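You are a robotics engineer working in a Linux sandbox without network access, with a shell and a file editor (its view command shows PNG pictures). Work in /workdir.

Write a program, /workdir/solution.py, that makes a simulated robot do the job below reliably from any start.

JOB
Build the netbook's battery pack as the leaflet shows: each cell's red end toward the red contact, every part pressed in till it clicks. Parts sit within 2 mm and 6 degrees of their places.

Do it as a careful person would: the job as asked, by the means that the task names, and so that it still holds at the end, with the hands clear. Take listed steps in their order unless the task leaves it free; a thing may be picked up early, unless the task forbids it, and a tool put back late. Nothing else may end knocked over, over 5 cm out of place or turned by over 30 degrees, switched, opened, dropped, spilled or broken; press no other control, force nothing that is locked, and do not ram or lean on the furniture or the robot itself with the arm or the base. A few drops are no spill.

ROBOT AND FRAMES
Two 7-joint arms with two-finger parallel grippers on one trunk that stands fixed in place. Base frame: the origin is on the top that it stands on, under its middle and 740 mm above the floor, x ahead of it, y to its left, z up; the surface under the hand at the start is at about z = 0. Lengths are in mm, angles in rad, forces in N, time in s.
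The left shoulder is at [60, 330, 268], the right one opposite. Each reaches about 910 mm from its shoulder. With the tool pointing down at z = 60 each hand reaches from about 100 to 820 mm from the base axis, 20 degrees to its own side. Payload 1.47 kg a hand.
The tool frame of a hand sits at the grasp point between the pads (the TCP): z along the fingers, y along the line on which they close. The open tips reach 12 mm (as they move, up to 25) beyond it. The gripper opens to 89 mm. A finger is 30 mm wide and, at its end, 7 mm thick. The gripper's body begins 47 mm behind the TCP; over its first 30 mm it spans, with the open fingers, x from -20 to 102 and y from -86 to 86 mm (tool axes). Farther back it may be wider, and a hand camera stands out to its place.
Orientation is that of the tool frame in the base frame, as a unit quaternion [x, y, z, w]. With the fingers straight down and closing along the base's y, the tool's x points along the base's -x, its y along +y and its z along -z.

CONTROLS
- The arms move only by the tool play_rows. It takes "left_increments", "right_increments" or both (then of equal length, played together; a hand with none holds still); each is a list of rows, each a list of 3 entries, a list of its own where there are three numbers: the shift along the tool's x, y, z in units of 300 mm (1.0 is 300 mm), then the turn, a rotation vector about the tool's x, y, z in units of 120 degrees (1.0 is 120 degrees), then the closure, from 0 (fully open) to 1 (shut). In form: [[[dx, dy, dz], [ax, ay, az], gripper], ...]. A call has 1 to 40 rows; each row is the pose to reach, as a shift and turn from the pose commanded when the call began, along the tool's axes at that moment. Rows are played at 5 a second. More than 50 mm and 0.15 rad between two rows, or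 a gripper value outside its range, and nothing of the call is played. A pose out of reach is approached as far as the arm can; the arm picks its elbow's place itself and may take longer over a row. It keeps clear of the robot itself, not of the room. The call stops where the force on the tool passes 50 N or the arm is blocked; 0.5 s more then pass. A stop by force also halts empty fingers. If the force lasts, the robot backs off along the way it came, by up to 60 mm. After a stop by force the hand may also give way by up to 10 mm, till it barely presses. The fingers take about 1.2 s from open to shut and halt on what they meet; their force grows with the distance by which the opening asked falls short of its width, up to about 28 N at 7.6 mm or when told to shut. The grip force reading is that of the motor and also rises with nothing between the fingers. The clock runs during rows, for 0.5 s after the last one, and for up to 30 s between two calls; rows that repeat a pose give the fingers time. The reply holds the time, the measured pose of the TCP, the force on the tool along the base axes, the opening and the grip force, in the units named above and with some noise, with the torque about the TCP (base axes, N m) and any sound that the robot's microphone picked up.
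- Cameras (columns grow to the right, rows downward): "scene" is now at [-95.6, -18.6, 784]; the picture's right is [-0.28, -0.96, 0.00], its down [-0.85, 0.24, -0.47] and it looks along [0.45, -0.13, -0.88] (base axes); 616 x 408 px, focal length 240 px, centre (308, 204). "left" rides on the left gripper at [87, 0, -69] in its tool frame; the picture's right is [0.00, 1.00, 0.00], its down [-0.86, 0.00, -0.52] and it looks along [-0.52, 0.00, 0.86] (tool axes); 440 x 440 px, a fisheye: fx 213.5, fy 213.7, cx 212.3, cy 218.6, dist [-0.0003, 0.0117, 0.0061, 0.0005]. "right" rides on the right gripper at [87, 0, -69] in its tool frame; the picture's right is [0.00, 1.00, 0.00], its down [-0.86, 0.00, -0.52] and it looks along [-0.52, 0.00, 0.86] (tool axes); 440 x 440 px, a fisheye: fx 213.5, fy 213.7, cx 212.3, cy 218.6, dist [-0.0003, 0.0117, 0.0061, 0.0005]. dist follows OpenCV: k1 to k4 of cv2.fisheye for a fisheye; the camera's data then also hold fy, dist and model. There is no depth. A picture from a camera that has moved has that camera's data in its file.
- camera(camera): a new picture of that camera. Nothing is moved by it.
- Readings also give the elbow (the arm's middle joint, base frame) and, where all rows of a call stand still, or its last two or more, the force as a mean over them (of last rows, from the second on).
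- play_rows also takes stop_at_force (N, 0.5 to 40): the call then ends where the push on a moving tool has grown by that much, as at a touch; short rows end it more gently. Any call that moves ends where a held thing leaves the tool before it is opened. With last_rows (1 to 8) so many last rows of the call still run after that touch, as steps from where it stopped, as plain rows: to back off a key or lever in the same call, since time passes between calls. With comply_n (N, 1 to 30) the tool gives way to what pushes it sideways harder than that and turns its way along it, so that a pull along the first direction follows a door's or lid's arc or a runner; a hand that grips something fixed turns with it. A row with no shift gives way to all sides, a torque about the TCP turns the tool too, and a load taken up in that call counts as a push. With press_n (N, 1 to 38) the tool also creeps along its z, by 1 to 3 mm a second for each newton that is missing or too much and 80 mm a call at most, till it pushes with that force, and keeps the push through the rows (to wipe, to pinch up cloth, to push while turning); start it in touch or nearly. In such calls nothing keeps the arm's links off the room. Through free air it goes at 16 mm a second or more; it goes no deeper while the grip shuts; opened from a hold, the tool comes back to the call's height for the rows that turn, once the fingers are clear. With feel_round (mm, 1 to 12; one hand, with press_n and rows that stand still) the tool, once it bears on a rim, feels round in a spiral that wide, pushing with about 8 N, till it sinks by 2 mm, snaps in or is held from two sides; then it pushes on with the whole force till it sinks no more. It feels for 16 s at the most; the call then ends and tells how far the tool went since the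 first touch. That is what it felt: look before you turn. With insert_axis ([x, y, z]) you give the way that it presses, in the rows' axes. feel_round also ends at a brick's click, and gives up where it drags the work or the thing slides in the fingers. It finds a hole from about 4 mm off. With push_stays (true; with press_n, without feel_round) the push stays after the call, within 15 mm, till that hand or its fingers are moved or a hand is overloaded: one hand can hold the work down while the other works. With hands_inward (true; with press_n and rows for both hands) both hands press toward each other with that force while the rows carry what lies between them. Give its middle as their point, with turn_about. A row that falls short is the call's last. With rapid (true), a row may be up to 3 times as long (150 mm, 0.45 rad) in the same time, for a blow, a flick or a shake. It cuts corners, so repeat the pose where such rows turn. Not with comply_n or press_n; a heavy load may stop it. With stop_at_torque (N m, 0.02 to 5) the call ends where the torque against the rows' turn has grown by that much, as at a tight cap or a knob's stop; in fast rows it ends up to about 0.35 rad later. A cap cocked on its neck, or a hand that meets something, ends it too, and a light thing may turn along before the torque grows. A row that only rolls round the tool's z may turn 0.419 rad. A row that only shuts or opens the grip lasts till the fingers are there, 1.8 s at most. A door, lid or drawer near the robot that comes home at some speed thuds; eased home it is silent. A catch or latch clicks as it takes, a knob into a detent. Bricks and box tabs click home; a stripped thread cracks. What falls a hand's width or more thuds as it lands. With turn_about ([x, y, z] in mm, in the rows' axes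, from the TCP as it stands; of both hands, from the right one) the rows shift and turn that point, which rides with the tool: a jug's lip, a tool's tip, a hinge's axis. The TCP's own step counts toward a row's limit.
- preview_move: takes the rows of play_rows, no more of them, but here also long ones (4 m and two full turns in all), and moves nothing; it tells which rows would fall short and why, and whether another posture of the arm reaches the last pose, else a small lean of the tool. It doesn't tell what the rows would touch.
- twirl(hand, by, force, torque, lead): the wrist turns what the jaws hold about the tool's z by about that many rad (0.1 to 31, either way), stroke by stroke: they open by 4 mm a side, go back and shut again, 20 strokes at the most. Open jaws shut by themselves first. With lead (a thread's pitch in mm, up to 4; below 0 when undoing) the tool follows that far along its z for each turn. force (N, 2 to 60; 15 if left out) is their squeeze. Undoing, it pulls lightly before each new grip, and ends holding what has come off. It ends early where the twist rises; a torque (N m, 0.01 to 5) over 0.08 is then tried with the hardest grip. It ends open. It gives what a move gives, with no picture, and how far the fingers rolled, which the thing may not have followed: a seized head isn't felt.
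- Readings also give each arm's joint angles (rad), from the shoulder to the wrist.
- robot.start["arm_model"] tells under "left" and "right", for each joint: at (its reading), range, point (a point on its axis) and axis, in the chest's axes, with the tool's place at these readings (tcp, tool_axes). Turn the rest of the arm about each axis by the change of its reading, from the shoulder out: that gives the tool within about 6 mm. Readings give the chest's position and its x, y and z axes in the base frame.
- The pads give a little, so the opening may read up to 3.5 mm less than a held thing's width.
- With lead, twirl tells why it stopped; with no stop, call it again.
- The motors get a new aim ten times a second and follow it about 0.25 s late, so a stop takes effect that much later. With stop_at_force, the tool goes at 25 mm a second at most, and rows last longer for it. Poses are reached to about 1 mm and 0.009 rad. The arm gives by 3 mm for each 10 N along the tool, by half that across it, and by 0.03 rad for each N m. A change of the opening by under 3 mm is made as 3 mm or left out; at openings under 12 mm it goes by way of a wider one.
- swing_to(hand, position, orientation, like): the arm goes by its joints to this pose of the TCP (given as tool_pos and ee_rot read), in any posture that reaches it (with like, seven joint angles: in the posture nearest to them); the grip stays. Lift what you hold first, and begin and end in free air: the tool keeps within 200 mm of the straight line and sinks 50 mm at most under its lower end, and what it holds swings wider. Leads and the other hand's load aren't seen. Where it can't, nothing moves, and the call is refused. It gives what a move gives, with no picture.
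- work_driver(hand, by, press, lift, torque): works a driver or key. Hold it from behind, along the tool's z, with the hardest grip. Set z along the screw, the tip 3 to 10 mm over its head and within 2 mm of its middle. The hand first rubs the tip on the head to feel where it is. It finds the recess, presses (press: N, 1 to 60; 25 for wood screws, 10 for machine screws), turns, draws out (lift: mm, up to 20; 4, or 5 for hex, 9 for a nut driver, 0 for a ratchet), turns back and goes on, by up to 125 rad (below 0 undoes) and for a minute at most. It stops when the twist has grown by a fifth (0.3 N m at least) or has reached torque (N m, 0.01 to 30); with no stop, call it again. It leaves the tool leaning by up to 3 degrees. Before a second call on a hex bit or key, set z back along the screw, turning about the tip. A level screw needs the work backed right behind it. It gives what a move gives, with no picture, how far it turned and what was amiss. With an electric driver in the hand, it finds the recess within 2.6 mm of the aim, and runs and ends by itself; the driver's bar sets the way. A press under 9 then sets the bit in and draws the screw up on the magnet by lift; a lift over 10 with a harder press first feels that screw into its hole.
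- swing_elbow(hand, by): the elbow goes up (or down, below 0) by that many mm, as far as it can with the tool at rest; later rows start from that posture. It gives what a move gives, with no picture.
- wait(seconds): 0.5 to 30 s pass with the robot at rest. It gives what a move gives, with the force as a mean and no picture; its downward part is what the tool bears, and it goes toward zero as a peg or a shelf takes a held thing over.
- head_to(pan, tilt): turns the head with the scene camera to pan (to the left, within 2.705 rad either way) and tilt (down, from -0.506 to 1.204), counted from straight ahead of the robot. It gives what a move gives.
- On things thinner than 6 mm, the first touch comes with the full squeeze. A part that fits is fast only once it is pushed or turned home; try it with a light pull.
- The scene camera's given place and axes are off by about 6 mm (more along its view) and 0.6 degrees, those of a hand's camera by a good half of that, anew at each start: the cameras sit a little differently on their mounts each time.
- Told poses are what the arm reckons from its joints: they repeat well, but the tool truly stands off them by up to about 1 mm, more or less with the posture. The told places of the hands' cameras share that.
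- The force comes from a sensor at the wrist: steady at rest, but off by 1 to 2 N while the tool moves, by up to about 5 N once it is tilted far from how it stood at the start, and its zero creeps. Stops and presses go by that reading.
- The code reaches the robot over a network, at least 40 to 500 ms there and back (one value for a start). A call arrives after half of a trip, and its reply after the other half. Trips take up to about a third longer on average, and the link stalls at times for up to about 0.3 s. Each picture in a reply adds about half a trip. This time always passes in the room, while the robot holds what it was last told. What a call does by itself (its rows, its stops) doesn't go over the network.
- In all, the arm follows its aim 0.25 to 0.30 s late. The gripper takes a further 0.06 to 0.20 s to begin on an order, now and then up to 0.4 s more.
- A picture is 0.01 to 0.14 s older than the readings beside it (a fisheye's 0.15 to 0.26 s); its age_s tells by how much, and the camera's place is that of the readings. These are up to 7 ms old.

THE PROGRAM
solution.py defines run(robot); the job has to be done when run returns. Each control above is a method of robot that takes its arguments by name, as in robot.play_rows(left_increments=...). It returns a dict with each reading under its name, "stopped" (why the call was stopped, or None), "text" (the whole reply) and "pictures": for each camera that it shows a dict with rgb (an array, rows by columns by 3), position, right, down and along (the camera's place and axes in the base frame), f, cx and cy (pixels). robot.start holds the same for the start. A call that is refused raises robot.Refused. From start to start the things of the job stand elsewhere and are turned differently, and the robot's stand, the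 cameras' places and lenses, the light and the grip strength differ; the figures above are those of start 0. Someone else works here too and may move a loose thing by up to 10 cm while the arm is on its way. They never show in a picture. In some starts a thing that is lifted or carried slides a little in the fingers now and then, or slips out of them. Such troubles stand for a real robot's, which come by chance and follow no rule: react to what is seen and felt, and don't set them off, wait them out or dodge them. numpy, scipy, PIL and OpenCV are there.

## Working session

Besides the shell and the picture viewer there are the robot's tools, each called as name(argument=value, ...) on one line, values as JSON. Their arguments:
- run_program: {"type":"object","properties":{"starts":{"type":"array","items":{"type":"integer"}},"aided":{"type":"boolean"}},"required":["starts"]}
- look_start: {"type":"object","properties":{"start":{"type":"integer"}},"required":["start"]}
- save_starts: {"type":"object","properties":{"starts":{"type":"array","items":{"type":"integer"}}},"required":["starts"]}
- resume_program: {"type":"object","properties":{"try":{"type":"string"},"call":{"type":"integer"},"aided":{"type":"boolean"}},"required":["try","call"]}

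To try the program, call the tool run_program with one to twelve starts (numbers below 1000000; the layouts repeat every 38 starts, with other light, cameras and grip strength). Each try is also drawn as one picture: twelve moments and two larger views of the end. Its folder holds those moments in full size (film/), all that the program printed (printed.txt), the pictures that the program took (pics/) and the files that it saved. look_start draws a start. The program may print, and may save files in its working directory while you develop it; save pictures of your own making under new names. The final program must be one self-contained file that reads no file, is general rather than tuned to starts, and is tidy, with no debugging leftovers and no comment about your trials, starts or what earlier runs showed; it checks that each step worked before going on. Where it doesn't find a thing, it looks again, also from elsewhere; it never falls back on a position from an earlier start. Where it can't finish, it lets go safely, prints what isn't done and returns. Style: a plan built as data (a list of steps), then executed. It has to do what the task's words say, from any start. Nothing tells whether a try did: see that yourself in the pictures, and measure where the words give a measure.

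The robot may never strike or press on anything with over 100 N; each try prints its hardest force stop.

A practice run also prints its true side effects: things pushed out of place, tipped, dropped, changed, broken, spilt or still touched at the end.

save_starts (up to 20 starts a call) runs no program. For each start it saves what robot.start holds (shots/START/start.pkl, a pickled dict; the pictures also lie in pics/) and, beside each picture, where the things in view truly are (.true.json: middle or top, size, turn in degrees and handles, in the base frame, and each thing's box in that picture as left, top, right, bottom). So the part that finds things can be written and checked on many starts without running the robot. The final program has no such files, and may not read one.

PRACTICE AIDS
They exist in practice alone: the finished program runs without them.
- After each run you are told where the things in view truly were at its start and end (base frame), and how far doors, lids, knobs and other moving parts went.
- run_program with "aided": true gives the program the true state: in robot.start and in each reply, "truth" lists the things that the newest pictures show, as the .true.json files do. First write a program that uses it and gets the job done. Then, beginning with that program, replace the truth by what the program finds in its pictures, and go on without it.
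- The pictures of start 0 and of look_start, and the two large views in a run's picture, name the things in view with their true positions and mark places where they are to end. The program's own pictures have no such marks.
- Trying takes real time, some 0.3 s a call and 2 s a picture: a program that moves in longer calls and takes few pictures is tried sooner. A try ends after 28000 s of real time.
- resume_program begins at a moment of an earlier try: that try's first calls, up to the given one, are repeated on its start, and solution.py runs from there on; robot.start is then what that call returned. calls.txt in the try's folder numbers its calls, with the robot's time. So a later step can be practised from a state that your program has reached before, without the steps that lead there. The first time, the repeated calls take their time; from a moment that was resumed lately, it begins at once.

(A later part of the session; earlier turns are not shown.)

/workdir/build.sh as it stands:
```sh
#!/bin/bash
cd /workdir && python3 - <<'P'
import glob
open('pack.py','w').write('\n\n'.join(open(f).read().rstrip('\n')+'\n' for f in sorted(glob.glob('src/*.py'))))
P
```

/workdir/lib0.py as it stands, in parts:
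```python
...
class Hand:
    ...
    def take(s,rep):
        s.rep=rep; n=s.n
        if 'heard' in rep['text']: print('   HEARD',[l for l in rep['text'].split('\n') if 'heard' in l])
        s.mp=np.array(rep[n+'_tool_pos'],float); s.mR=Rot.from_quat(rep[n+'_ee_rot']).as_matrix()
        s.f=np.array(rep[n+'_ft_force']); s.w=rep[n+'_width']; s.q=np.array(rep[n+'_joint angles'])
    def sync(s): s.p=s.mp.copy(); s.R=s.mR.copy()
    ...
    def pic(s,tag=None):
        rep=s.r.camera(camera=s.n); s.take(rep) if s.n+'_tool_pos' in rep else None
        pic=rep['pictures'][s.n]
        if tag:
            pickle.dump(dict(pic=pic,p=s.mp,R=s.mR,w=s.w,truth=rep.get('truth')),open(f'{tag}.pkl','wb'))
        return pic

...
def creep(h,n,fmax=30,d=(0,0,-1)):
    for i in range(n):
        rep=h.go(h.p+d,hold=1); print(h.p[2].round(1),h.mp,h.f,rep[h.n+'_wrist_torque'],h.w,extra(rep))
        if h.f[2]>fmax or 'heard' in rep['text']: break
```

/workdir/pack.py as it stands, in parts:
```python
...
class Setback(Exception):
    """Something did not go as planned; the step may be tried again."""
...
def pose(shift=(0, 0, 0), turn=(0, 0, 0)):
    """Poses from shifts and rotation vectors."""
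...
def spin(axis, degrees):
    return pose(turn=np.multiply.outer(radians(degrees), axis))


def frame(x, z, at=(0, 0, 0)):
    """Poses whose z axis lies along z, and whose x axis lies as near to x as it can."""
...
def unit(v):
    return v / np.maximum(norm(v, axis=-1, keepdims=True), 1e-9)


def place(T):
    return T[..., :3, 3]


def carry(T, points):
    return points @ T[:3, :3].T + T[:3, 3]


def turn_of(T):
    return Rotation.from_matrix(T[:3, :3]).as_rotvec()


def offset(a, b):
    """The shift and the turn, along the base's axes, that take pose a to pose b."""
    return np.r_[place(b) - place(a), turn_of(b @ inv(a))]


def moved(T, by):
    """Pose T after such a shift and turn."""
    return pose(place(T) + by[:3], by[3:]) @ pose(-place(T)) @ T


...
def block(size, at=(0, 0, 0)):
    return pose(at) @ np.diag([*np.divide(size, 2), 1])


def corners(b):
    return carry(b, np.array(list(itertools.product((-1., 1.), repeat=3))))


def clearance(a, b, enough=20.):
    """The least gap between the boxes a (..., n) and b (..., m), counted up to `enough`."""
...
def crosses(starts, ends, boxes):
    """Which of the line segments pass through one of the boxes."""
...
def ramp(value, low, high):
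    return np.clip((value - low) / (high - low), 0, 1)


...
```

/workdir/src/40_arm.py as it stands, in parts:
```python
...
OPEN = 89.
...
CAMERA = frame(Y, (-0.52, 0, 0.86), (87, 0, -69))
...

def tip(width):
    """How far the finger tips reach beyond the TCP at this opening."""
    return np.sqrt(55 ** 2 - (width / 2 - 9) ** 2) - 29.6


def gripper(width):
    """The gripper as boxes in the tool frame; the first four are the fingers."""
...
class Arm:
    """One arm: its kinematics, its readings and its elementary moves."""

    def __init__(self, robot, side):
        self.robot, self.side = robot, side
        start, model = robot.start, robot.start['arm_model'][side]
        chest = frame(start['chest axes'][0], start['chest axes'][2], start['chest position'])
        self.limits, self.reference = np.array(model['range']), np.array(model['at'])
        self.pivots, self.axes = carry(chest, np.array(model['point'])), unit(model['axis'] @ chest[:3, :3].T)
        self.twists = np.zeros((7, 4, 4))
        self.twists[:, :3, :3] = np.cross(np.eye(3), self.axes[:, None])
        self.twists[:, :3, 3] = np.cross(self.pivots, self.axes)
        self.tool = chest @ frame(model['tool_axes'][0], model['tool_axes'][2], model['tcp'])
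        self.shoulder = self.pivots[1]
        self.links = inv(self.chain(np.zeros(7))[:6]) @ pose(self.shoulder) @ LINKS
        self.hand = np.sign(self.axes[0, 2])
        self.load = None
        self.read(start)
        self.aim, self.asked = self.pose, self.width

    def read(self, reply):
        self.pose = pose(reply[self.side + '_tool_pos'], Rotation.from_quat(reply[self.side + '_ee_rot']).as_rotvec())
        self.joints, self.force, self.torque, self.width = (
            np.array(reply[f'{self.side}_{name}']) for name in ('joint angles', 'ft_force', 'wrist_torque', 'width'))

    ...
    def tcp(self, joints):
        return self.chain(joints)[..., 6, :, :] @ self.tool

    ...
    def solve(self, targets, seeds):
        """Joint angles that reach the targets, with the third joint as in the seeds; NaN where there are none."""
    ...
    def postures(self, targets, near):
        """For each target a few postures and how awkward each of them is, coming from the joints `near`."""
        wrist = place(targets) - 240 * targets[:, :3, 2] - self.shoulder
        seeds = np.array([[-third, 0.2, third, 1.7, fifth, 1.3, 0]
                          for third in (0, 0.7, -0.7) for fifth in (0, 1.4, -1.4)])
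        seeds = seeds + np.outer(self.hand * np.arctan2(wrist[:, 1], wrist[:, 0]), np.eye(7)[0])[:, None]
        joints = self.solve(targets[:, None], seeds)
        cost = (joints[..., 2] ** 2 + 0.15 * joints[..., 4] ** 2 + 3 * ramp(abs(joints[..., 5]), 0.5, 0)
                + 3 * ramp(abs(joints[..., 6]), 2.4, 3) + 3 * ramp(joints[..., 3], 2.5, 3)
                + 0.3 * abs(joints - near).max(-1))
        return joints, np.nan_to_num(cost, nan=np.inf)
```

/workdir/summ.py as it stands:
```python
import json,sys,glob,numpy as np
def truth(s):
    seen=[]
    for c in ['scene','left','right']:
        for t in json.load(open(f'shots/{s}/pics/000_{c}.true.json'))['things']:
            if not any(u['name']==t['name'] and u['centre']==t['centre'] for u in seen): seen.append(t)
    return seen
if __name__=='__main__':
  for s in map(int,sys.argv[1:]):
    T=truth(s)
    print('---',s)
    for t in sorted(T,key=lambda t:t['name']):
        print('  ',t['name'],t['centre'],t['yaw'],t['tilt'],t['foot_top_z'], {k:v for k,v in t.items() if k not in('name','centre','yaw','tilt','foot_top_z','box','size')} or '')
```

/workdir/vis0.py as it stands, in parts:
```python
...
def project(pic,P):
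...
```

```bash
cd /workdir && python3 - <<'E'
s=open('src/40_arm.py').read()
s=s.replace("""    def __init__(self, robot, side):
        self.robot, self.side = robot, side
        start, model = robot.start, robot.start['arm_model'][side]
""","""    def __init__(self, side, start, call):
        self.side, self.call, model = side, call, start['arm_model'][side]
""").replace("3 * ramp(joints[..., 3], 2.5, 3)","3 * ramp(joints[..., 3], 2.65, 3)")
s=s.replace("""        self.load = None
""","""        self.load = self.held = None    # the thing in the fingers, and its pose in the tool frame
        self.mount = np.eye(4)          # where the camera is, seen from where it is told to be
        self.balance = np.ones(3)
""").replace("self.hand =","self.sense =").replace("self.hand *","self.sense *")
s+='''
    def hand(self):
        """The gripper and what it holds, as boxes in the tool frame."""
        own = gripper(self.width)
        return np.concatenate([own, [self.held @ self.load.kind.box]]) if self.load else own

    def boxes(self):
        return self.body(self.joints, self.hand())

    def swing(self, joints, target):
        reply = self.call('swing_to', hand=self.side, position=place(target).tolist(), like=joints.tolist(),
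                          orientation=Rotation.from_matrix(target[:3, :3]).as_quat().tolist())
        self.aim = self.pose if reply['stopped'] else target
        if reply['stopped']:
            raise Setback(f'the {self.side} arm was stopped: {reply["stopped"]}')

    def slide(self, target, step=25., feel=None):
        """Moves in a straight line. With `feel` (N) it ends at a touch; tells whether it got there."""
        by = offset(self.aim, target)
        count = int(np.clip(np.ceil(max(norm(by[:3]) / step, norm(by[3:]) / 0.1)), 1, 40))
        steps = [inv(self.aim) @ moved(self.aim, by * (k + 1) / count) for k in range(count)]
        rows = [[(place(s) / 300).tolist(), (turn_of(s) / radians(120)).tolist(),
                 float(np.clip(1 - self.asked / OPEN, 0, 1))] for s in steps]
        reply = self.call('play_rows', **{self.side + '_increments': rows}, **({'stop_at_force': feel} if feel else {}))
        if reply['stopped']:
            share = place(self.pose - self.aim) @ by[:3] / max(by[:3] @ by[:3], 1e-6)
            target = moved(self.aim, by * np.clip(share, 0, 1))
        self.aim = target
        return not reply['stopped']

    def grip(self, width):
        self.asked = width
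        self.slide(self.aim)
'''
open('src/40_arm.py','w').write(s)
E
cat > src/50_rig.py <<'E'
# ------------------------------------------------------------------------ moving and looking

class Rig:
    """Both arms and their cameras, moved so that they keep clear of the bench and of each other."""

    def __init__(self, robot):
        self.robot, self.bench, self.clicks = robot, Bench(), 0
        self.arms = [Arm(side, robot.start, self.call) for side in ('left', 'right')]

    def call(self, control, **arguments):
        try:
            reply = getattr(self.robot, control)(**arguments)
        except self.robot.Refused as refusal:
            raise Setback(f'{control} was refused: {refusal}') from None
        self.clicks += sum('snap' in line for line in reply['text'].splitlines() if 'heard' in line)
        if 'left_tool_pos' in reply:
            for arm in self.arms:
                arm.read(reply)
        return reply

    def other(self, arm):
        return self.arms[arm is self.arms[0]]

    def room(self, arm, joints, hand, obstacles):
        """How much room the arm has in these postures; its links are asked to keep 10 mm more than its hand."""
        body = arm.body(joints, hand)
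        return np.minimum.reduce([clearance(body[..., 1:6, :, :], obstacles, 30) - 10,
                                  clearance(body[..., 6:, :, :], obstacles),
                                  clearance(body[..., 5:, :, :], body[..., :2, :, :])])

    def reachable(self, arm, targets, costs, hand, obstacles, margin, batches=4):
        """Yields (cost, index, joints) for targets at which the arm has room, the cheap ones first."""
        order = np.argsort(costs, kind='stable')
        order = order[np.isfinite(costs[order])]
        for start in range(0, len(order), 200):
            some = order[start:start + 200]
            some = some[clearance(targets[some, None] @ hand, obstacles, margin) >= margin]
            if len(some):
                joints, awkward = arm.postures(targets[some], arm.joints)
                total = awkward + costs[some, None]
                for _ in range(40):
                    i, j = np.unravel_index(total.argmin(), total.shape)
                    if np.isinf(total[i, j]):
                        break
                    if self.room(arm, joints[i, j], hand, obstacles) >= margin:
                        yield total[i, j], some[i], joints[i, j]
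                        total[i] = np.inf
                    total[i, abs(joints[i] - joints[i, j]).max(-1) < 0.05] = np.inf
                batches -= 1
                if not batches:
                    return

    def route(self, arm, goal, obstacles):
        """Postures that lead to the goal with the fewest swings, or None."""
        hand, ends = arm.hand(), np.array([arm.joints, goal])
        margin = np.clip(self.room(arm, ends, hand, obstacles).min() - 1, -3, 12)
        stops = [goal]
        for lift in ((0, 0, 70), (-40, 0, 150), (0, 0, 280)):
            stops += list(arm.solve(pose(lift) @ arm.tcp(ends), ends))
        stops.append(arm.solve(self.bench.parking(arm), np.array([0, 0.2, 0, 1.7, 0, 1.3, 0])))
        stops, routes = [s for s in stops if not np.isnan(s).any()], [[arm.joints]]
        for route in routes:
            for stop in stops[:]:
                path = np.linspace(route[-1], stop, 2 + int(abs(stop - route[-1]).max() / 0.03))
                line = place(arm.tcp(path))
                stray = norm(line - np.linspace(line[0], line[-1], len(line)), axis=1).max()
                if (stray < 170 and line[:, 2].min() > line[[0, -1], 2].min() - 40
                        and self.room(arm, path, hand, obstacles).min() >= margin):
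                    if stop is goal:
                        return route[1:] + [goal]
                    routes.append(route + [stop])
                    stops = [s for s in stops if s is not stop]
        return None

    def travel(self, arm, joints, target):
        """Swings to a posture; the other arm makes way if it has to."""
        other = self.other(arm)
        for _ in range(2):
            route = self.route(arm, joints, np.concatenate([self.bench.boxes(), other.boxes()]))
            if route or other.load:
                break
            self.park(other)
        if not route:
            raise Setback(f'the {arm.side} arm finds no way')
        for stop in route[:-1]:
            arm.swing(stop, arm.tcp(stop))
        arm.swing(joints, target)

    def go(self, arm, targets, costs, obstacles, margin=15):
        """Takes the arm to the best of the targets to which there is a way, without moving the other one."""
        obstacles = np.concatenate([obstacles, self.other(arm).boxes()])
        for _, index, joints in itertools.islice(self.reachable(arm, targets, costs, arm.hand(), obstacles, margin), 12):
            if self.route(arm, joints, obstacles):
                self.travel(arm, joints, targets[index])
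                return True
        return False

    def park(self, arm):
        home = self.bench.parking(arm)
        if norm(place(arm.pose - home)) > 5:
            turns = np.arange(-90, 91, 45)
            if not self.go(arm, home @ spin(Z, turns), abs(turns) / 200, self.bench.boxes()):
                raise Setback(f'the {arm.side} arm cannot make way')

    def shoot(self, arm):
        self.call('wait', seconds=0.5)
        picture = self.call('camera', camera=arm.side)['pictures'][arm.side]
        cover = np.concatenate([arm.pose @ gripper(arm.width)[:-1], self.other(arm).body(
            self.other(arm).joints, gripper(self.other(arm).width))])
        return Shot(picture, cover, arm.mount, arm.balance)

    def look(self, arm, points, liking, cover):
        """Takes a picture of the points from where `liking` (a cost for each direction to the camera) is best."""
        leans = [(0, 0)] + list(itertools.product((28, 55), range(0, 360, 45)))
        turns = np.array([spin(Z, way) @ spin(Y, lean) @ spin(Z, yaw - way) @ frame(X, -Z)
                          for lean, way in leans for yaw in range(0, 360, 30)])
        rays = unit(np.array([(x, y, 1) for x in (-0.45, 0, 0.45) for y in (0, -0.3, -0.65)]))
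        turn, ray, distance = (np.array(v) for v in zip(*itertools.product(turns, rays, (135, 160, 200))))
        back = -((turn @ CAMERA)[:, :3, :3] @ ray[..., None])[..., 0]
        eyes = points.mean(0) + back * distance[:, None]
        targets = pose(eyes - place(turn @ CAMERA)) @ turn
        turning = np.arccos(np.clip((np.einsum('nij,ij->n', turn[:, :3, :3], arm.pose[:3, :3]) - 1) / 2, -1, 1))
        costs = liking(back) + 2 * (1 + turn[:, 2, 2]) + 3 * (1 - ray[:, 2]) + distance / 60 + 0.3 * turning
        costs += 6 * crosses(points, eyes[:, None], cover).mean(-1)
        if not self.go(arm, targets, costs, self.bench.boxes()):
            raise Setback(f'the {arm.side} hand finds no place to look from')
        return self.shoot(arm)
E
cat > src/20_things.py <<'E'
# ------------------------------------------------------------------------------------ things

@dataclass(eq=False)
class Kind:
    name: str
    size: tuple

    @property
    def box(self):
        return block(self.size)


@dataclass(eq=False)
class Thing:
    kind: Kind
    pose: np.ndarray

    @property
    def box(self):
        return self.pose @ self.kind.box


BOARD_TOP = 12.
HOLDERS = np.array([block((47, 14, 8), (75, y, 16)) for y in (170, 220, 270, 320)]
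                   + [block((14, 116, 8), (-15, 245, 16)), block((14, 40, 8), (-90, 245, 16))]
                   + [block((22, 45, 8), (x, y, 16)) for x in (84, 9, -66) for y in (-195, -305)])
NEST = np.array([box(-10 + s * 30, -10 + s * 38, -45, 45, 12, 20) for s in (1, -1)]
                + [box(-32, 12, s * 117, s * 125, 12, 20) for s in (1, -1)])
ROOM = np.array([box(-900, 900, -1500, 1500, -100, 0), box(-150, 150, -380, 380, 0, BOARD_TOP),
                 pose((165, 0, 0)) @ spin(Y, 20) @ box(0, 100, -290, 290, 0, 290),     # the leaflet
                 box(380, 500, -1500, 1500, 0, 1500), box(-900, 900, 620, 700, 0, 1500),  # the walls
                 box(-900, 900, -900, -630, 0, 280)])                                  # the next bench
POLE = box(-130, 55, -55, 55, 0, 900)
SHELL = np.array([box(-29, 29, -116, 116, 12, 23)] + [box(-29, 29, s * 110.5, s * 116, 12, 34) for s in (1, -1)])


class Bench:
    def __init__(self):
        self.board = self.shell = None
        self.things = []

    def boxes(self, but=()):
        loose = [t.box for t in self.things if t not in but]
        return np.array([*self.board @ ROOM, *self.board @ HOLDERS, *self.board @ NEST, *self.shell @ SHELL, POLE, *loose])

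    def parking(self, arm):
        return frame(X, -Z, carry(self.board, np.array([0, np.sign(arm.shoulder[1]) * 380, 240])))
E
cat > src/30_vision.py <<'E'
# ------------------------------------------------------------------------------------ seeing

class Shot:
    def __init__(self, picture, cover=None, mount=np.eye(4), balance=np.ones(3)):
        self.picture, self.cover = picture, cover
E
./build.sh
cat > dev.py <<'E'
"dev helpers: recording wrapper, truth conversion"
import pickle,time,numpy as np
np.set_printoptions(suppress=True,linewidth=200,precision=2)
class Rec:
    def __init__(s,robot,verbose=True):
        s._r=robot; s.start=robot.start; s.Refused=robot.Refused; s.log=[]; s.v=verbose; s.t=0
    def __getattr__(s,n):
        f=getattr(s._r,n)
        def g(**k):
            try: rep=f(**k)
            except s.Refused as e:
                s.log.append((n,k,e)); print('  REFUSED',n,e); raise
            s.log.append((n,k,rep))
            ex=[l for l in rep['text'].split('\n') if not l.startswith(('left_','right_','chest','head','time_s','left joints','right joints'))]
            if s.v and n=='swing_to':
                h=k['hand']; print(f"  #{len(s.log)} swing {h} {np.array(k['position']).round()} {rep['time_s']-s.t:.1f}s dq={abs(np.array(rep[h+'_joint angles'])-k['like']).max():.2f}",np.array(k['like']))
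            if rep['stopped'] or 'heard' in rep['text']: print(f'  #{len(s.log)}',n,'stopped:',rep['stopped'],[l for l in ex if 'heard' in l])
            s.t=rep.get('time_s',s.t)
            return rep
        return g
    def save(s,name='log.pkl'): pickle.dump((s.start,s.log),open(name,'wb'))
E
cat > solution.py <<'E'
import sys,time,traceback; sys.path.insert(0,'/workdir')
from pack import *
from dev import *
from summ import truth
def run(robot):
    rec=Rec(robot); rig=Rig(rec); B=rig.bench; L,R=rig.arms; out=[]
    T=robot.start['truth']
    b=[t for t in T if t['name'].startswith('green')][0]['centre']; B.board=pose((b[0],b[1],0)); B.shell=pose((b[0]-10,b[1],0))
    # all things, also those hidden at the start
    for s in range(38):
        U=truth(s)
        if all(any(u['name']==t['name'] and norm(np.subtract(u['centre'],t['centre']))<4 for u in U) for t in T): T=U; break
    def shot(arm,tag):
        p=rig.shoot(arm) if not hasattr(arm,'last') else arm.last
    def keep(arm,sh,tag):
        C=inv(arm.pose)@frame(sh.picture['right'],sh.picture['along'],sh.picture['position'])
        print(tag,arm.side,place(C),C[:3,2]*100)
        out.append(dict(tag=tag,side=arm.side,picture=sh.picture,cover=sh.cover,pose=arm.pose,joints=arm.joints,width=arm.width,truth=rec.log[-1][2].get('truth')))
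    try:
        B.things=[Thing(Kind('x',(60,240,30)),pose((b[0]+100,b[1],15)))]
        for arm in (R,L): rig.park(arm)
        for arm in (R,L):
            sg=np.sign(arm.shoulder[1])
            for y in (330,110):
                rig.go(arm,frame(X,-Z,(b[0]-50,b[1]+sg*y,230))[None],np.zeros(1),B.boxes()) or print('NO WAY')
                keep(arm,rig.shoot(arm),f'survey{y}')
            rig.go(arm,frame(X,-Z,(b[0]-10,b[1],130))[None],np.zeros(1),B.boxes()) or print('NO WAY')
            q=arm.joints; T0=arm.aim
            for a in (-120,-40,40,120):
                tg=T0@spin(Z,a); j=arm.solve(tg,q)
                if np.isnan(j).any(): print('skip',a); continue
                rig.travel(arm,j,tg); keep(arm,rig.shoot(arm),f'cal{a}')
            rig.park(arm)
        cells=0
        for t in sorted(T,key=lambda t:-t['centre'][1]):
            if t['name'] in('battery leaflet','battery shell','green work board'): continue
            if t['name']=='lithium cell':
                cells+=1
                if cells in(2,4,5): continue
            arm=L if t['centre'][1]>b[1]-20 else R
            P=np.array([t['centre']])+[0,0,3.]; seen=[]
            for k in range(2):
                lk=lambda d:8*(d[:,2]-.85)**2*5+sum(4*ramp(d@s,np.cos(radians(50)),1) for s in seen)
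                try: sh=rig.look(arm,P,lk,B.boxes()[:6])
                except Setback as e: print('SETBACK',e); continue
                seen.append(unit(sh.picture['position']-P[0])); keep(arm,sh,f"{t['name']}|{t['centre']}|{k}"); print('    dir',seen[-1])
            if arm is L and t['centre'][1]<b[1]+100: rig.park(L)
    except Exception: traceback.print_exc()
    pickle.dump(dict(shots=out,truth=T,scene=robot.start['pictures']['scene']),open('data.pkl','wb'))
    print('time',rec.t)
E
```

```text
(no output)
```

run_program(starts=[13], aided=true)

```text
start 13: the program crashed; ended at 0 s after 0 calls; force stops 0; side effects: none; picture: runs/012_start13/film.png
truly, at the start (base frame, mm): black contact middle [363.0, 19.0, 15.0], turned 18.0 degrees; link contact middle [472.0, 6.0, 15.0], turned -159.0 degrees; link contact middle [497.0, 171.0, 11.0], turned 0.0 degrees; red contact middle [441.0, 249.0, 10.0], turned 90.0 degrees; lithium cell middle [469.0, -314.0, 21.0], turned 52.0 degrees; lithium cell middle [399.0, -365.0, 21.0], turned 100.0 degrees; lithium cell middle [349.0, -340.0, 26.0], turned -90.0 degrees; lithium cell middle [481.0, -385.0, 21.0], turned -11.0 degrees; lithium cell middle [202.0, -322.0, 21.0], turned 161.0 degrees; lithium cell middle [207.0, -235.0, 21.0], turned 71.0 degrees; protection board middle [325.0, 100.0, 25.0], turned -90.0 degrees; blade connector middle [269.0, -72.0, 15.0], turned -70.0 degrees; battery lid middle [440.0, -145.0, 19.0], turned -90.0 degrees; battery leaflet middle [605.0, -145.0, 133.0], turned -90.0 degrees; battery shell middle [330.0, -145.0, 23.0], turned -90.0 degrees; green work board middle [340.0, -145.0, 10.0], turned -90.0 degrees
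truly, at the end (base frame, mm): black contact middle [363.0, 19.0, 15.0], turned 18.0 degrees; link contact middle [472.0, 6.0, 15.0], turned -159.0 degrees; link contact middle [497.0, 171.0, 11.0], turned 0.0 degrees; red contact middle [441.0, 249.0, 10.0], turned 90.0 degrees; lithium cell middle [469.0, -314.0, 21.0], turned 52.0 degrees; lithium cell middle [399.0, -365.0, 21.0], turned 100.0 degrees; lithium cell middle [349.0, -340.0, 26.0], turned -90.0 degrees; lithium cell middle [481.0, -385.0, 21.0], turned -11.0 degrees; lithium cell middle [202.0, -322.0, 21.0], turned 161.0 degrees; lithium cell middle [207.0, -235.0, 21.0], turned 71.0 degrees; protection board middle [325.0, 100.0, 25.0], turned -90.0 degrees; blade connector middle [269.0, -72.0, 15.0], turned -70.0 degrees; battery lid middle [440.0, -145.0, 19.0], turned -90.0 degrees; battery leaflet middle [605.0, -145.0, 133.0], turned -90.0 degrees; battery shell middle [330.0, -145.0, 23.0], turned -90.0 degrees; green work board middle [340.0, -145.0, 10.0], turned -90.0 degrees
Traceback (most recent call last):
  File "solution.py", line 11, in run
    U=truth(s)
  File "/workdir/summ.py", line 5, in truth
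    for t in json.load(open(f'shots/{s}/pics/000_{c}.true.json'))['things']:
                       ~~~~^^^^^^^^^^^^^^^^^^^^^^^^^^^^^^^^^^^^^
FileNotFoundError: [Errno 2] No such file or directory: 'shots/0/pics/000_scene.true.json'
```

```bash
cd /workdir; cat $(ls -d runs/* | tail -1)/printed.txt
```

```text
Traceback (most recent call last):
  File "solution.py", line 11, in run
    U=truth(s)
  File "/workdir/summ.py", line 5, in truth
    for t in json.load(open(f'shots/{s}/pics/000_{c}.true.json'))['things']:
                       ~~~~^^^^^^^^^^^^^^^^^^^^^^^^^^^^^^^^^^^^^
FileNotFoundError: [Errno 2] No such file or directory: 'shots/0/pics/000_scene.true.json'
```

```bash
cd /workdir && sed -i "s#f'shots/#f'/workdir/shots/#" summ.py
```

```text
(no output)
```

run_program(starts=[13], aided=true)

```text
start 13: the program ran to its end; ended at 0 s after 0 calls; force stops 0; side effects: none; picture: runs/013_start13/film.png
truly, at the start (base frame, mm): black contact middle [363.0, 19.0, 15.0], turned 18.0 degrees; link contact middle [472.0, 6.0, 15.0], turned -159.0 degrees; link contact middle [497.0, 171.0, 11.0], turned 0.0 degrees; red contact middle [441.0, 249.0, 10.0], turned 90.0 degrees; lithium cell middle [469.0, -314.0, 21.0], turned 52.0 degrees; lithium cell middle [399.0, -365.0, 21.0], turned 100.0 degrees; lithium cell middle [349.0, -340.0, 26.0], turned -90.0 degrees; lithium cell middle [481.0, -385.0, 21.0], turned -11.0 degrees; lithium cell middle [202.0, -322.0, 21.0], turned 161.0 degrees; lithium cell middle [207.0, -235.0, 21.0], turned 71.0 degrees; protection board middle [325.0, 100.0, 25.0], turned -90.0 degrees; blade connector middle [269.0, -72.0, 15.0], turned -70.0 degrees; battery lid middle [440.0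, -145.0, 19.0], turned -90.0 degrees; battery leaflet middle [605.0, -145.0, 133.0], turned -90.0 degrees; battery shell middle [330.0, -145.0, 23.0], turned -90.0 degrees; green work board middle [340.0, -145.0, 10.0], turned -90.0 degrees
truly, at the end (base frame, mm): black contact middle [363.0, 19.0, 15.0], turned 18.0 degrees; link contact middle [472.0, 6.0, 15.0], turned -159.0 degrees; link contact middle [497.0, 171.0, 11.0], turned 0.0 degrees; red contact middle [441.0, 249.0, 10.0], turned 90.0 degrees; lithium cell middle [469.0, -314.0, 21.0], turned 52.0 degrees; lithium cell middle [399.0, -365.0, 21.0], turned 100.0 degrees; lithium cell middle [349.0, -340.0, 26.0], turned -90.0 degrees; lithium cell middle [481.0, -385.0, 21.0], turned -11.0 degrees; lithium cell middle [202.0, -322.0, 21.0], turned 161.0 degrees; lithium cell middle [207.0, -235.0, 21.0], turned 71.0 degrees; protection board middle [325.0, 100.0, 25.0], turned -90.0 degrees; blade connector middle [269.0, -72.0, 15.0], turned -70.0 degrees; battery lid middle [440.0, -145.0, 19.0], turned -90.0 degrees; battery leaflet middle [605.0, -145.0, 133.0], turned -90.0 degrees; battery shell middle [330.0, -145.0, 23.0], turned -90.0 degrees; green work board middle [340.0, -145.0, 10.0], turned -90.0 degrees
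Traceback (most recent call last):
  File "solution.py", line 21, in run
    for arm in (R,L): rig.park(arm)
                      ~~~~~~~~^^^^^
  File "/workdir/pack.py", line 408, in park
    raise Setback(f'the {arm.side} arm cannot make way')
pack.Setback: the right arm cannot make way
time 0
```

```bash
cd /workdir; cat $(ls -d runs/* | tail -1)/printed.txt
```

```text
Traceback (most recent call last):
  File "solution.py", line 21, in run
    for arm in (R,L): rig.park(arm)
                      ~~~~~~~~^^^^^
  File "/workdir/pack.py", line 408, in park
    raise Setback(f'the {arm.side} arm cannot make way')
pack.Setback: the right arm cannot make way
time 0
```

```bash
cd /workdir && cat > fake.py <<'E'
"kinematic stand-in for the robot"
import pickle,numpy as np
from pack import *
class Fake:
    class Refused(Exception): pass
    def __init__(s,k):
        s.start=pickle.load(open(f'/workdir/shots/{k}/start.pkl','rb')); s.A={n:Arm(n,s.start,None) for n in('left','right')}; s.t=0
    def rep(s,**k):
        r=dict(stopped=None,text='',time_s=s.t,pictures={},**k)
        for n,a in s.A.items():
            r[n+'_tool_pos']=place(a.pose); r[n+'_ee_rot']=Rotation.from_matrix(a.pose[:3,:3]).as_quat(); r[n+'_joint angles']=a.joints
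            r[n+'_ft_force']=r[n+'_wrist_torque']=np.zeros(3); r[n+'_width']=a.width
        return r
    def swing_to(s,hand,position,orientation,like):
        a=s.A[hand]; s.t+=1+2*abs(a.joints-like).max(); a.joints=np.array(like); a.pose=pose(position,Rotation.from_quat(orientation).as_rotvec()); return s.rep()
    def wait(s,seconds): s.t+=seconds; return s.rep()
    def play_rows(s,**k):
        for n,a in s.A.items():
            rows=k.get(n+'_increments')
            if rows:
                a.pose=a.pose@pose(np.array(rows[-1][0])*300,np.array(rows[-1][1])*radians(120)); a.width=89*(1-rows[-1][2]); j=a.solve(a.pose,a.joints)
                if np.isnan(j).any(): print('FAKE: rows out of reach')
                else: a.joints=j
                s.t+=.5+.2*len(rows)
        return s.rep()
    def camera(s,camera):
        C=s.A[camera].pose@CAMERA; p=dict(s.start['pictures'][camera]); p.update(position=place(C),right=C[:3,0],down=C[:3,1],along=C[:3,2])
        return dict(stopped=None,text='',pictures={camera:p})
E
cat > t1.py <<'E'
from fake import *
from dev import *
from summ import truth
F=Fake(13); rig=Rig(F); B=rig.bench; L,R=rig.arms
b=[t for t in truth(13) if t['name'].startswith('green')][0]['centre']; B.board=pose((b[0],b[1],0)); B.shell=pose((b[0]-10,b[1],0))
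arm=R; body=arm.body(arm.joints,arm.hand()); O=np.concatenate([B.boxes(),L.boxes()])
print([float(clearance(body[i:i+1],O).round()) for i in range(len(body))],clearance(body[5:],body[:2]))
print(list(rig.reachable(arm,B.parking(arm)[None],np.zeros(1),arm.hand(),O,15)))
q,c=arm.postures(B.parking(arm)[None],arm.joints); print(q,c)
body=arm.body(q[0,0],arm.hand())
print([float(clearance(body[i:i+1],O).round()) for i in range(len(body))],clearance(body[5:],body[:2]))
E
python3 t1.py
```

```text
[20.0, 20.0, 19.0, -5.0, 20.0, 20.0, 20.0, 20.0, 20.0, 20.0, 20.0, 20.0, 20.0, 20.0, 20.0, 20.0, 20.0] 20.0
[(np.float64(1.002064904615952), np.int64(0), array([-0.61, -0.45,  0.  ,  2.44,  0.  ,  1.15, -0.61]))]
[[[-0.61 -0.45  0.    2.44  0.    1.15 -0.61]
  [-0.61 -0.45  0.    2.44  0.    1.15 -0.61]
  [-0.61 -0.45  0.    2.44  0.    1.15 -0.61]
  [-1.44 -0.6   0.7   2.42  0.4   1.23 -0.97]
  [-1.44 -0.6   0.7   2.42  0.4   1.23 -0.97]
  [-1.44 -0.6   0.7   2.42  0.4   1.23 -0.97]
  [ 0.22 -0.6  -0.7   2.42 -0.4   1.23 -0.25]
  [ 0.22 -0.6  -0.7   2.42 -0.4   1.23 -0.25]
  [ 0.22 -0.6  -0.7   2.42 -0.4   1.23 -0.25]]] [[1.   1.   1.   1.62 1.62 1.62 1.41 1.41 1.41]]
[20.0, 20.0, 20.0, 20.0, 20.0, 20.0, 20.0, 20.0, 20.0, 20.0, 20.0, 20.0, 20.0, 20.0, 20.0, 20.0, 20.0] 20.0
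```

```bash
cd /workdir && python3 - <<'E'
s=open('src/50_rig.py').read()
a=s.index("    def route("); b=s.index("    def travel(")
s=s[:a]+'''    def passable(self, arm, start, end, obstacles):
        """Whether one swing leads from a posture to another; it may leave and enter tight places."""
        span = abs(end - start).max()
        share = np.linspace(0, 1, 3 + int(span / 0.03))
        path = start + np.outer(share, end - start)
        line = place(arm.tcp(path))
        if (norm(line - line[0] - np.outer(share, line[-1] - line[0]), axis=1).max() > 170
                or line[:, 2].min() < line[[0, -1], 2].min() - 40):
            return False
        room = self.room(arm, path, arm.hand(), obstacles)
        needed = np.minimum(room[0] + 20 * span * share, room[-1] + 20 * span * (1 - share)) - 1.5
        return (room >= np.minimum(needed, 12)).all()

    def route(self, arm, goal, obstacles):
        """Postures that lead to the goal with the fewest swings, or None."""
        ends = np.array([arm.joints, goal])
        stops = [s for lift in ((0, 0, 70), (-40, 0, 150), (0, 0, 280))
                 for s in arm.solve(pose(lift) @ arm.tcp(ends), ends)]
        stops.append(arm.solve(self.bench.parking(arm), np.array([0, 0.2, 0, 1.7, 0, 1.3, 0])))
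        stops = [s for s in stops if not np.isnan(s).any() and self.room(arm, s, arm.hand(), obstacles) > 8]
        routes = [[arm.joints]]
        for route in routes:
            if self.passable(arm, route[-1], goal, obstacles):
                return route[1:] + [goal]
            ways = [self.passable(arm, route[-1], stop, obstacles) for stop in stops]
            routes += [route + [stop] for stop, way in zip(stops, ways) if way]
            stops = [stop for stop, way in zip(stops, ways) if not way]
        return None

'''+s[b:]
open('src/50_rig.py','w').write(s)
E
./build.sh; cat > t1.py <<'E'
import sys,os,time
from fake import *
from summ import truth
import solution
os.chdir('/tmp')
for s in map(int,sys.argv[1:]):
    F=Fake(s); F.start['truth']=truth(s); t=time.time(); solution.run(F); print('cpu',time.time()-t)
E
python3 t1.py 13
```

```text
  #1 swing right [ 340. -525.  240.] 4.5s dq=0.00 [-0.61 -0.45  0.    2.44  0.    1.15  0.96]
time 4.538840041535039
cpu 0.0970466136932373Traceback (most recent call last):
  File "/workdir/solution.py", line 21, in run
    for arm in (R,L): rig.park(arm)
                      ~~~~~~~~^^^^^
  File "/workdir/pack.py", line 415, in park
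    raise Setback(f'the {arm.side} arm cannot make way')
pack.Setback: the left arm cannot make way
```

```bash
cd /workdir && cat > t2.py <<'E'
from fake import *
from dev import *
from summ import truth
F=Fake(13); rig=Rig(F); B=rig.bench; L,R=rig.arms
b=[t for t in truth(13) if t['name'].startswith('green')][0]['centre']; B.board=pose((b[0],b[1],0)); B.shell=pose((b[0]-10,b[1],0))
arm=L; body=arm.body(arm.joints,arm.hand()); O=np.concatenate([B.boxes(),R.boxes()])
print(arm.joints,[float(clearance(body[i:i+1],O).round()) for i in range(len(body))],clearance(body[5:],body[:2]))
q,c=arm.postures(B.parking(arm)[None],arm.joints); print(q,c)
for k in(0,3,6):
  body=arm.body(q[0,k],arm.hand())
  print([float(clearance(body[i:i+1],O).round()) for i in range(len(body))],clearance(body[5:],body[:2]))
E
python3 t2.py
```

```text
[ 0.57 -0.14  0.14  2.02  0.02  1.26 -2.44] [20.0, 8.0, 14.0, 20.0, 20.0, 20.0, 20.0, 20.0, 20.0, 20.0, 20.0, 20.0, 20.0, 20.0, 20.0, 20.0, 20.0] 20.0
[[[ 0.33 -0.62  0.    2.56 -0.    1.2   0.33]
  [ 0.33 -0.62  0.    2.56 -0.    1.2   0.33]
  [ 0.33 -0.62  0.    2.56 -0.    1.2   0.33]
  [-0.57 -0.85  0.7   2.53  0.52  1.36 -0.18]
  [-0.57 -0.85  0.7   2.53  0.52  1.36 -0.18]
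  [-0.57 -0.85  0.7   2.53  0.52  1.36 -0.18]
  [ 1.22 -0.85 -0.7   2.53 -0.52  1.36  0.83]
  [ 1.22 -0.85 -0.7   2.53 -0.52  1.36  0.83]
  [ 1.22 -0.85 -0.7   2.53 -0.52  1.36  0.83]]] [[0.83 0.83 0.83 1.21 1.21 1.21 1.51 1.51 1.51]]
[20.0, -10.0, -23.0, -8.0, 20.0, 20.0, 20.0, 20.0, 20.0, 20.0, 20.0, 20.0, 20.0, 20.0, 20.0, 20.0, 20.0] 20.0
[20.0, 11.0, 20.0, -5.0, 20.0, 20.0, 20.0, 20.0, 20.0, 20.0, 20.0, 20.0, 20.0, 20.0, 20.0, 20.0, 20.0] 20.0
[20.0, -77.0, -175.0, -174.0, -12.0, 20.0, 20.0, 20.0, 20.0, 20.0, 20.0, 20.0, 20.0, 20.0, 20.0, 20.0, 20.0] 20.0
```

```bash
cd /workdir && python3 - <<'E'
s=open('src/40_arm.py').read()
a=s.index("LINKS ="); b=s.index("def tip(")
s=s[:a]+'''LINKS = np.array([box(-60, 60, -65, 100, -190, 50), box(-48, 48, -50, 105, -48, 200),  # from the shoulder,
                  box(-45, 97, -72, 45, 190, 338), box(-65, 97, -92, 42, 248, 470),    # the arm stretched up
                  box(-65, 15, -70, 70, 460, 678), box(-140, 15, -55, 55, 592, 735)])


'''+s[b:]
open('src/40_arm.py','w').write(s)
E
./build.sh; cat > t2.py <<'E'
from fake import *
from vis0 import project,save
ims=[]
for k in (13,22,3,35):
    F=Fake(k); pic=F.start['pictures']['scene']; im=cv2.resize(pic['rgb'],None,fx=1.6,fy=1.6,interpolation=cv2.INTER_CUBIC)
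    for a in F.A.values():
        for b,c in zip(a.body(a.joints,a.hand())[:6],[(255,0,0),(0,160,0),(0,0,255),(255,160,0),(255,0,255),(0,200,200)]):
            C=corners(b)
            if ((C-pic['position'])@pic['along']).min()<20: continue
            uv=project(pic,C)*1.6
            for i,j in itertools.combinations(range(8),2):
                if bin(i^j).count('1')==1: cv2.line(im,tuple(uv[i].astype(int).tolist()),tuple(uv[j].astype(int).tolist()),c,1,cv2.LINE_AA)
    ims.append(im)
save('pics/a.png',np.vstack([np.hstack(ims[:2]),np.hstack(ims[2:])]))
E
python3 t2.py
```

```text
(no output)
```

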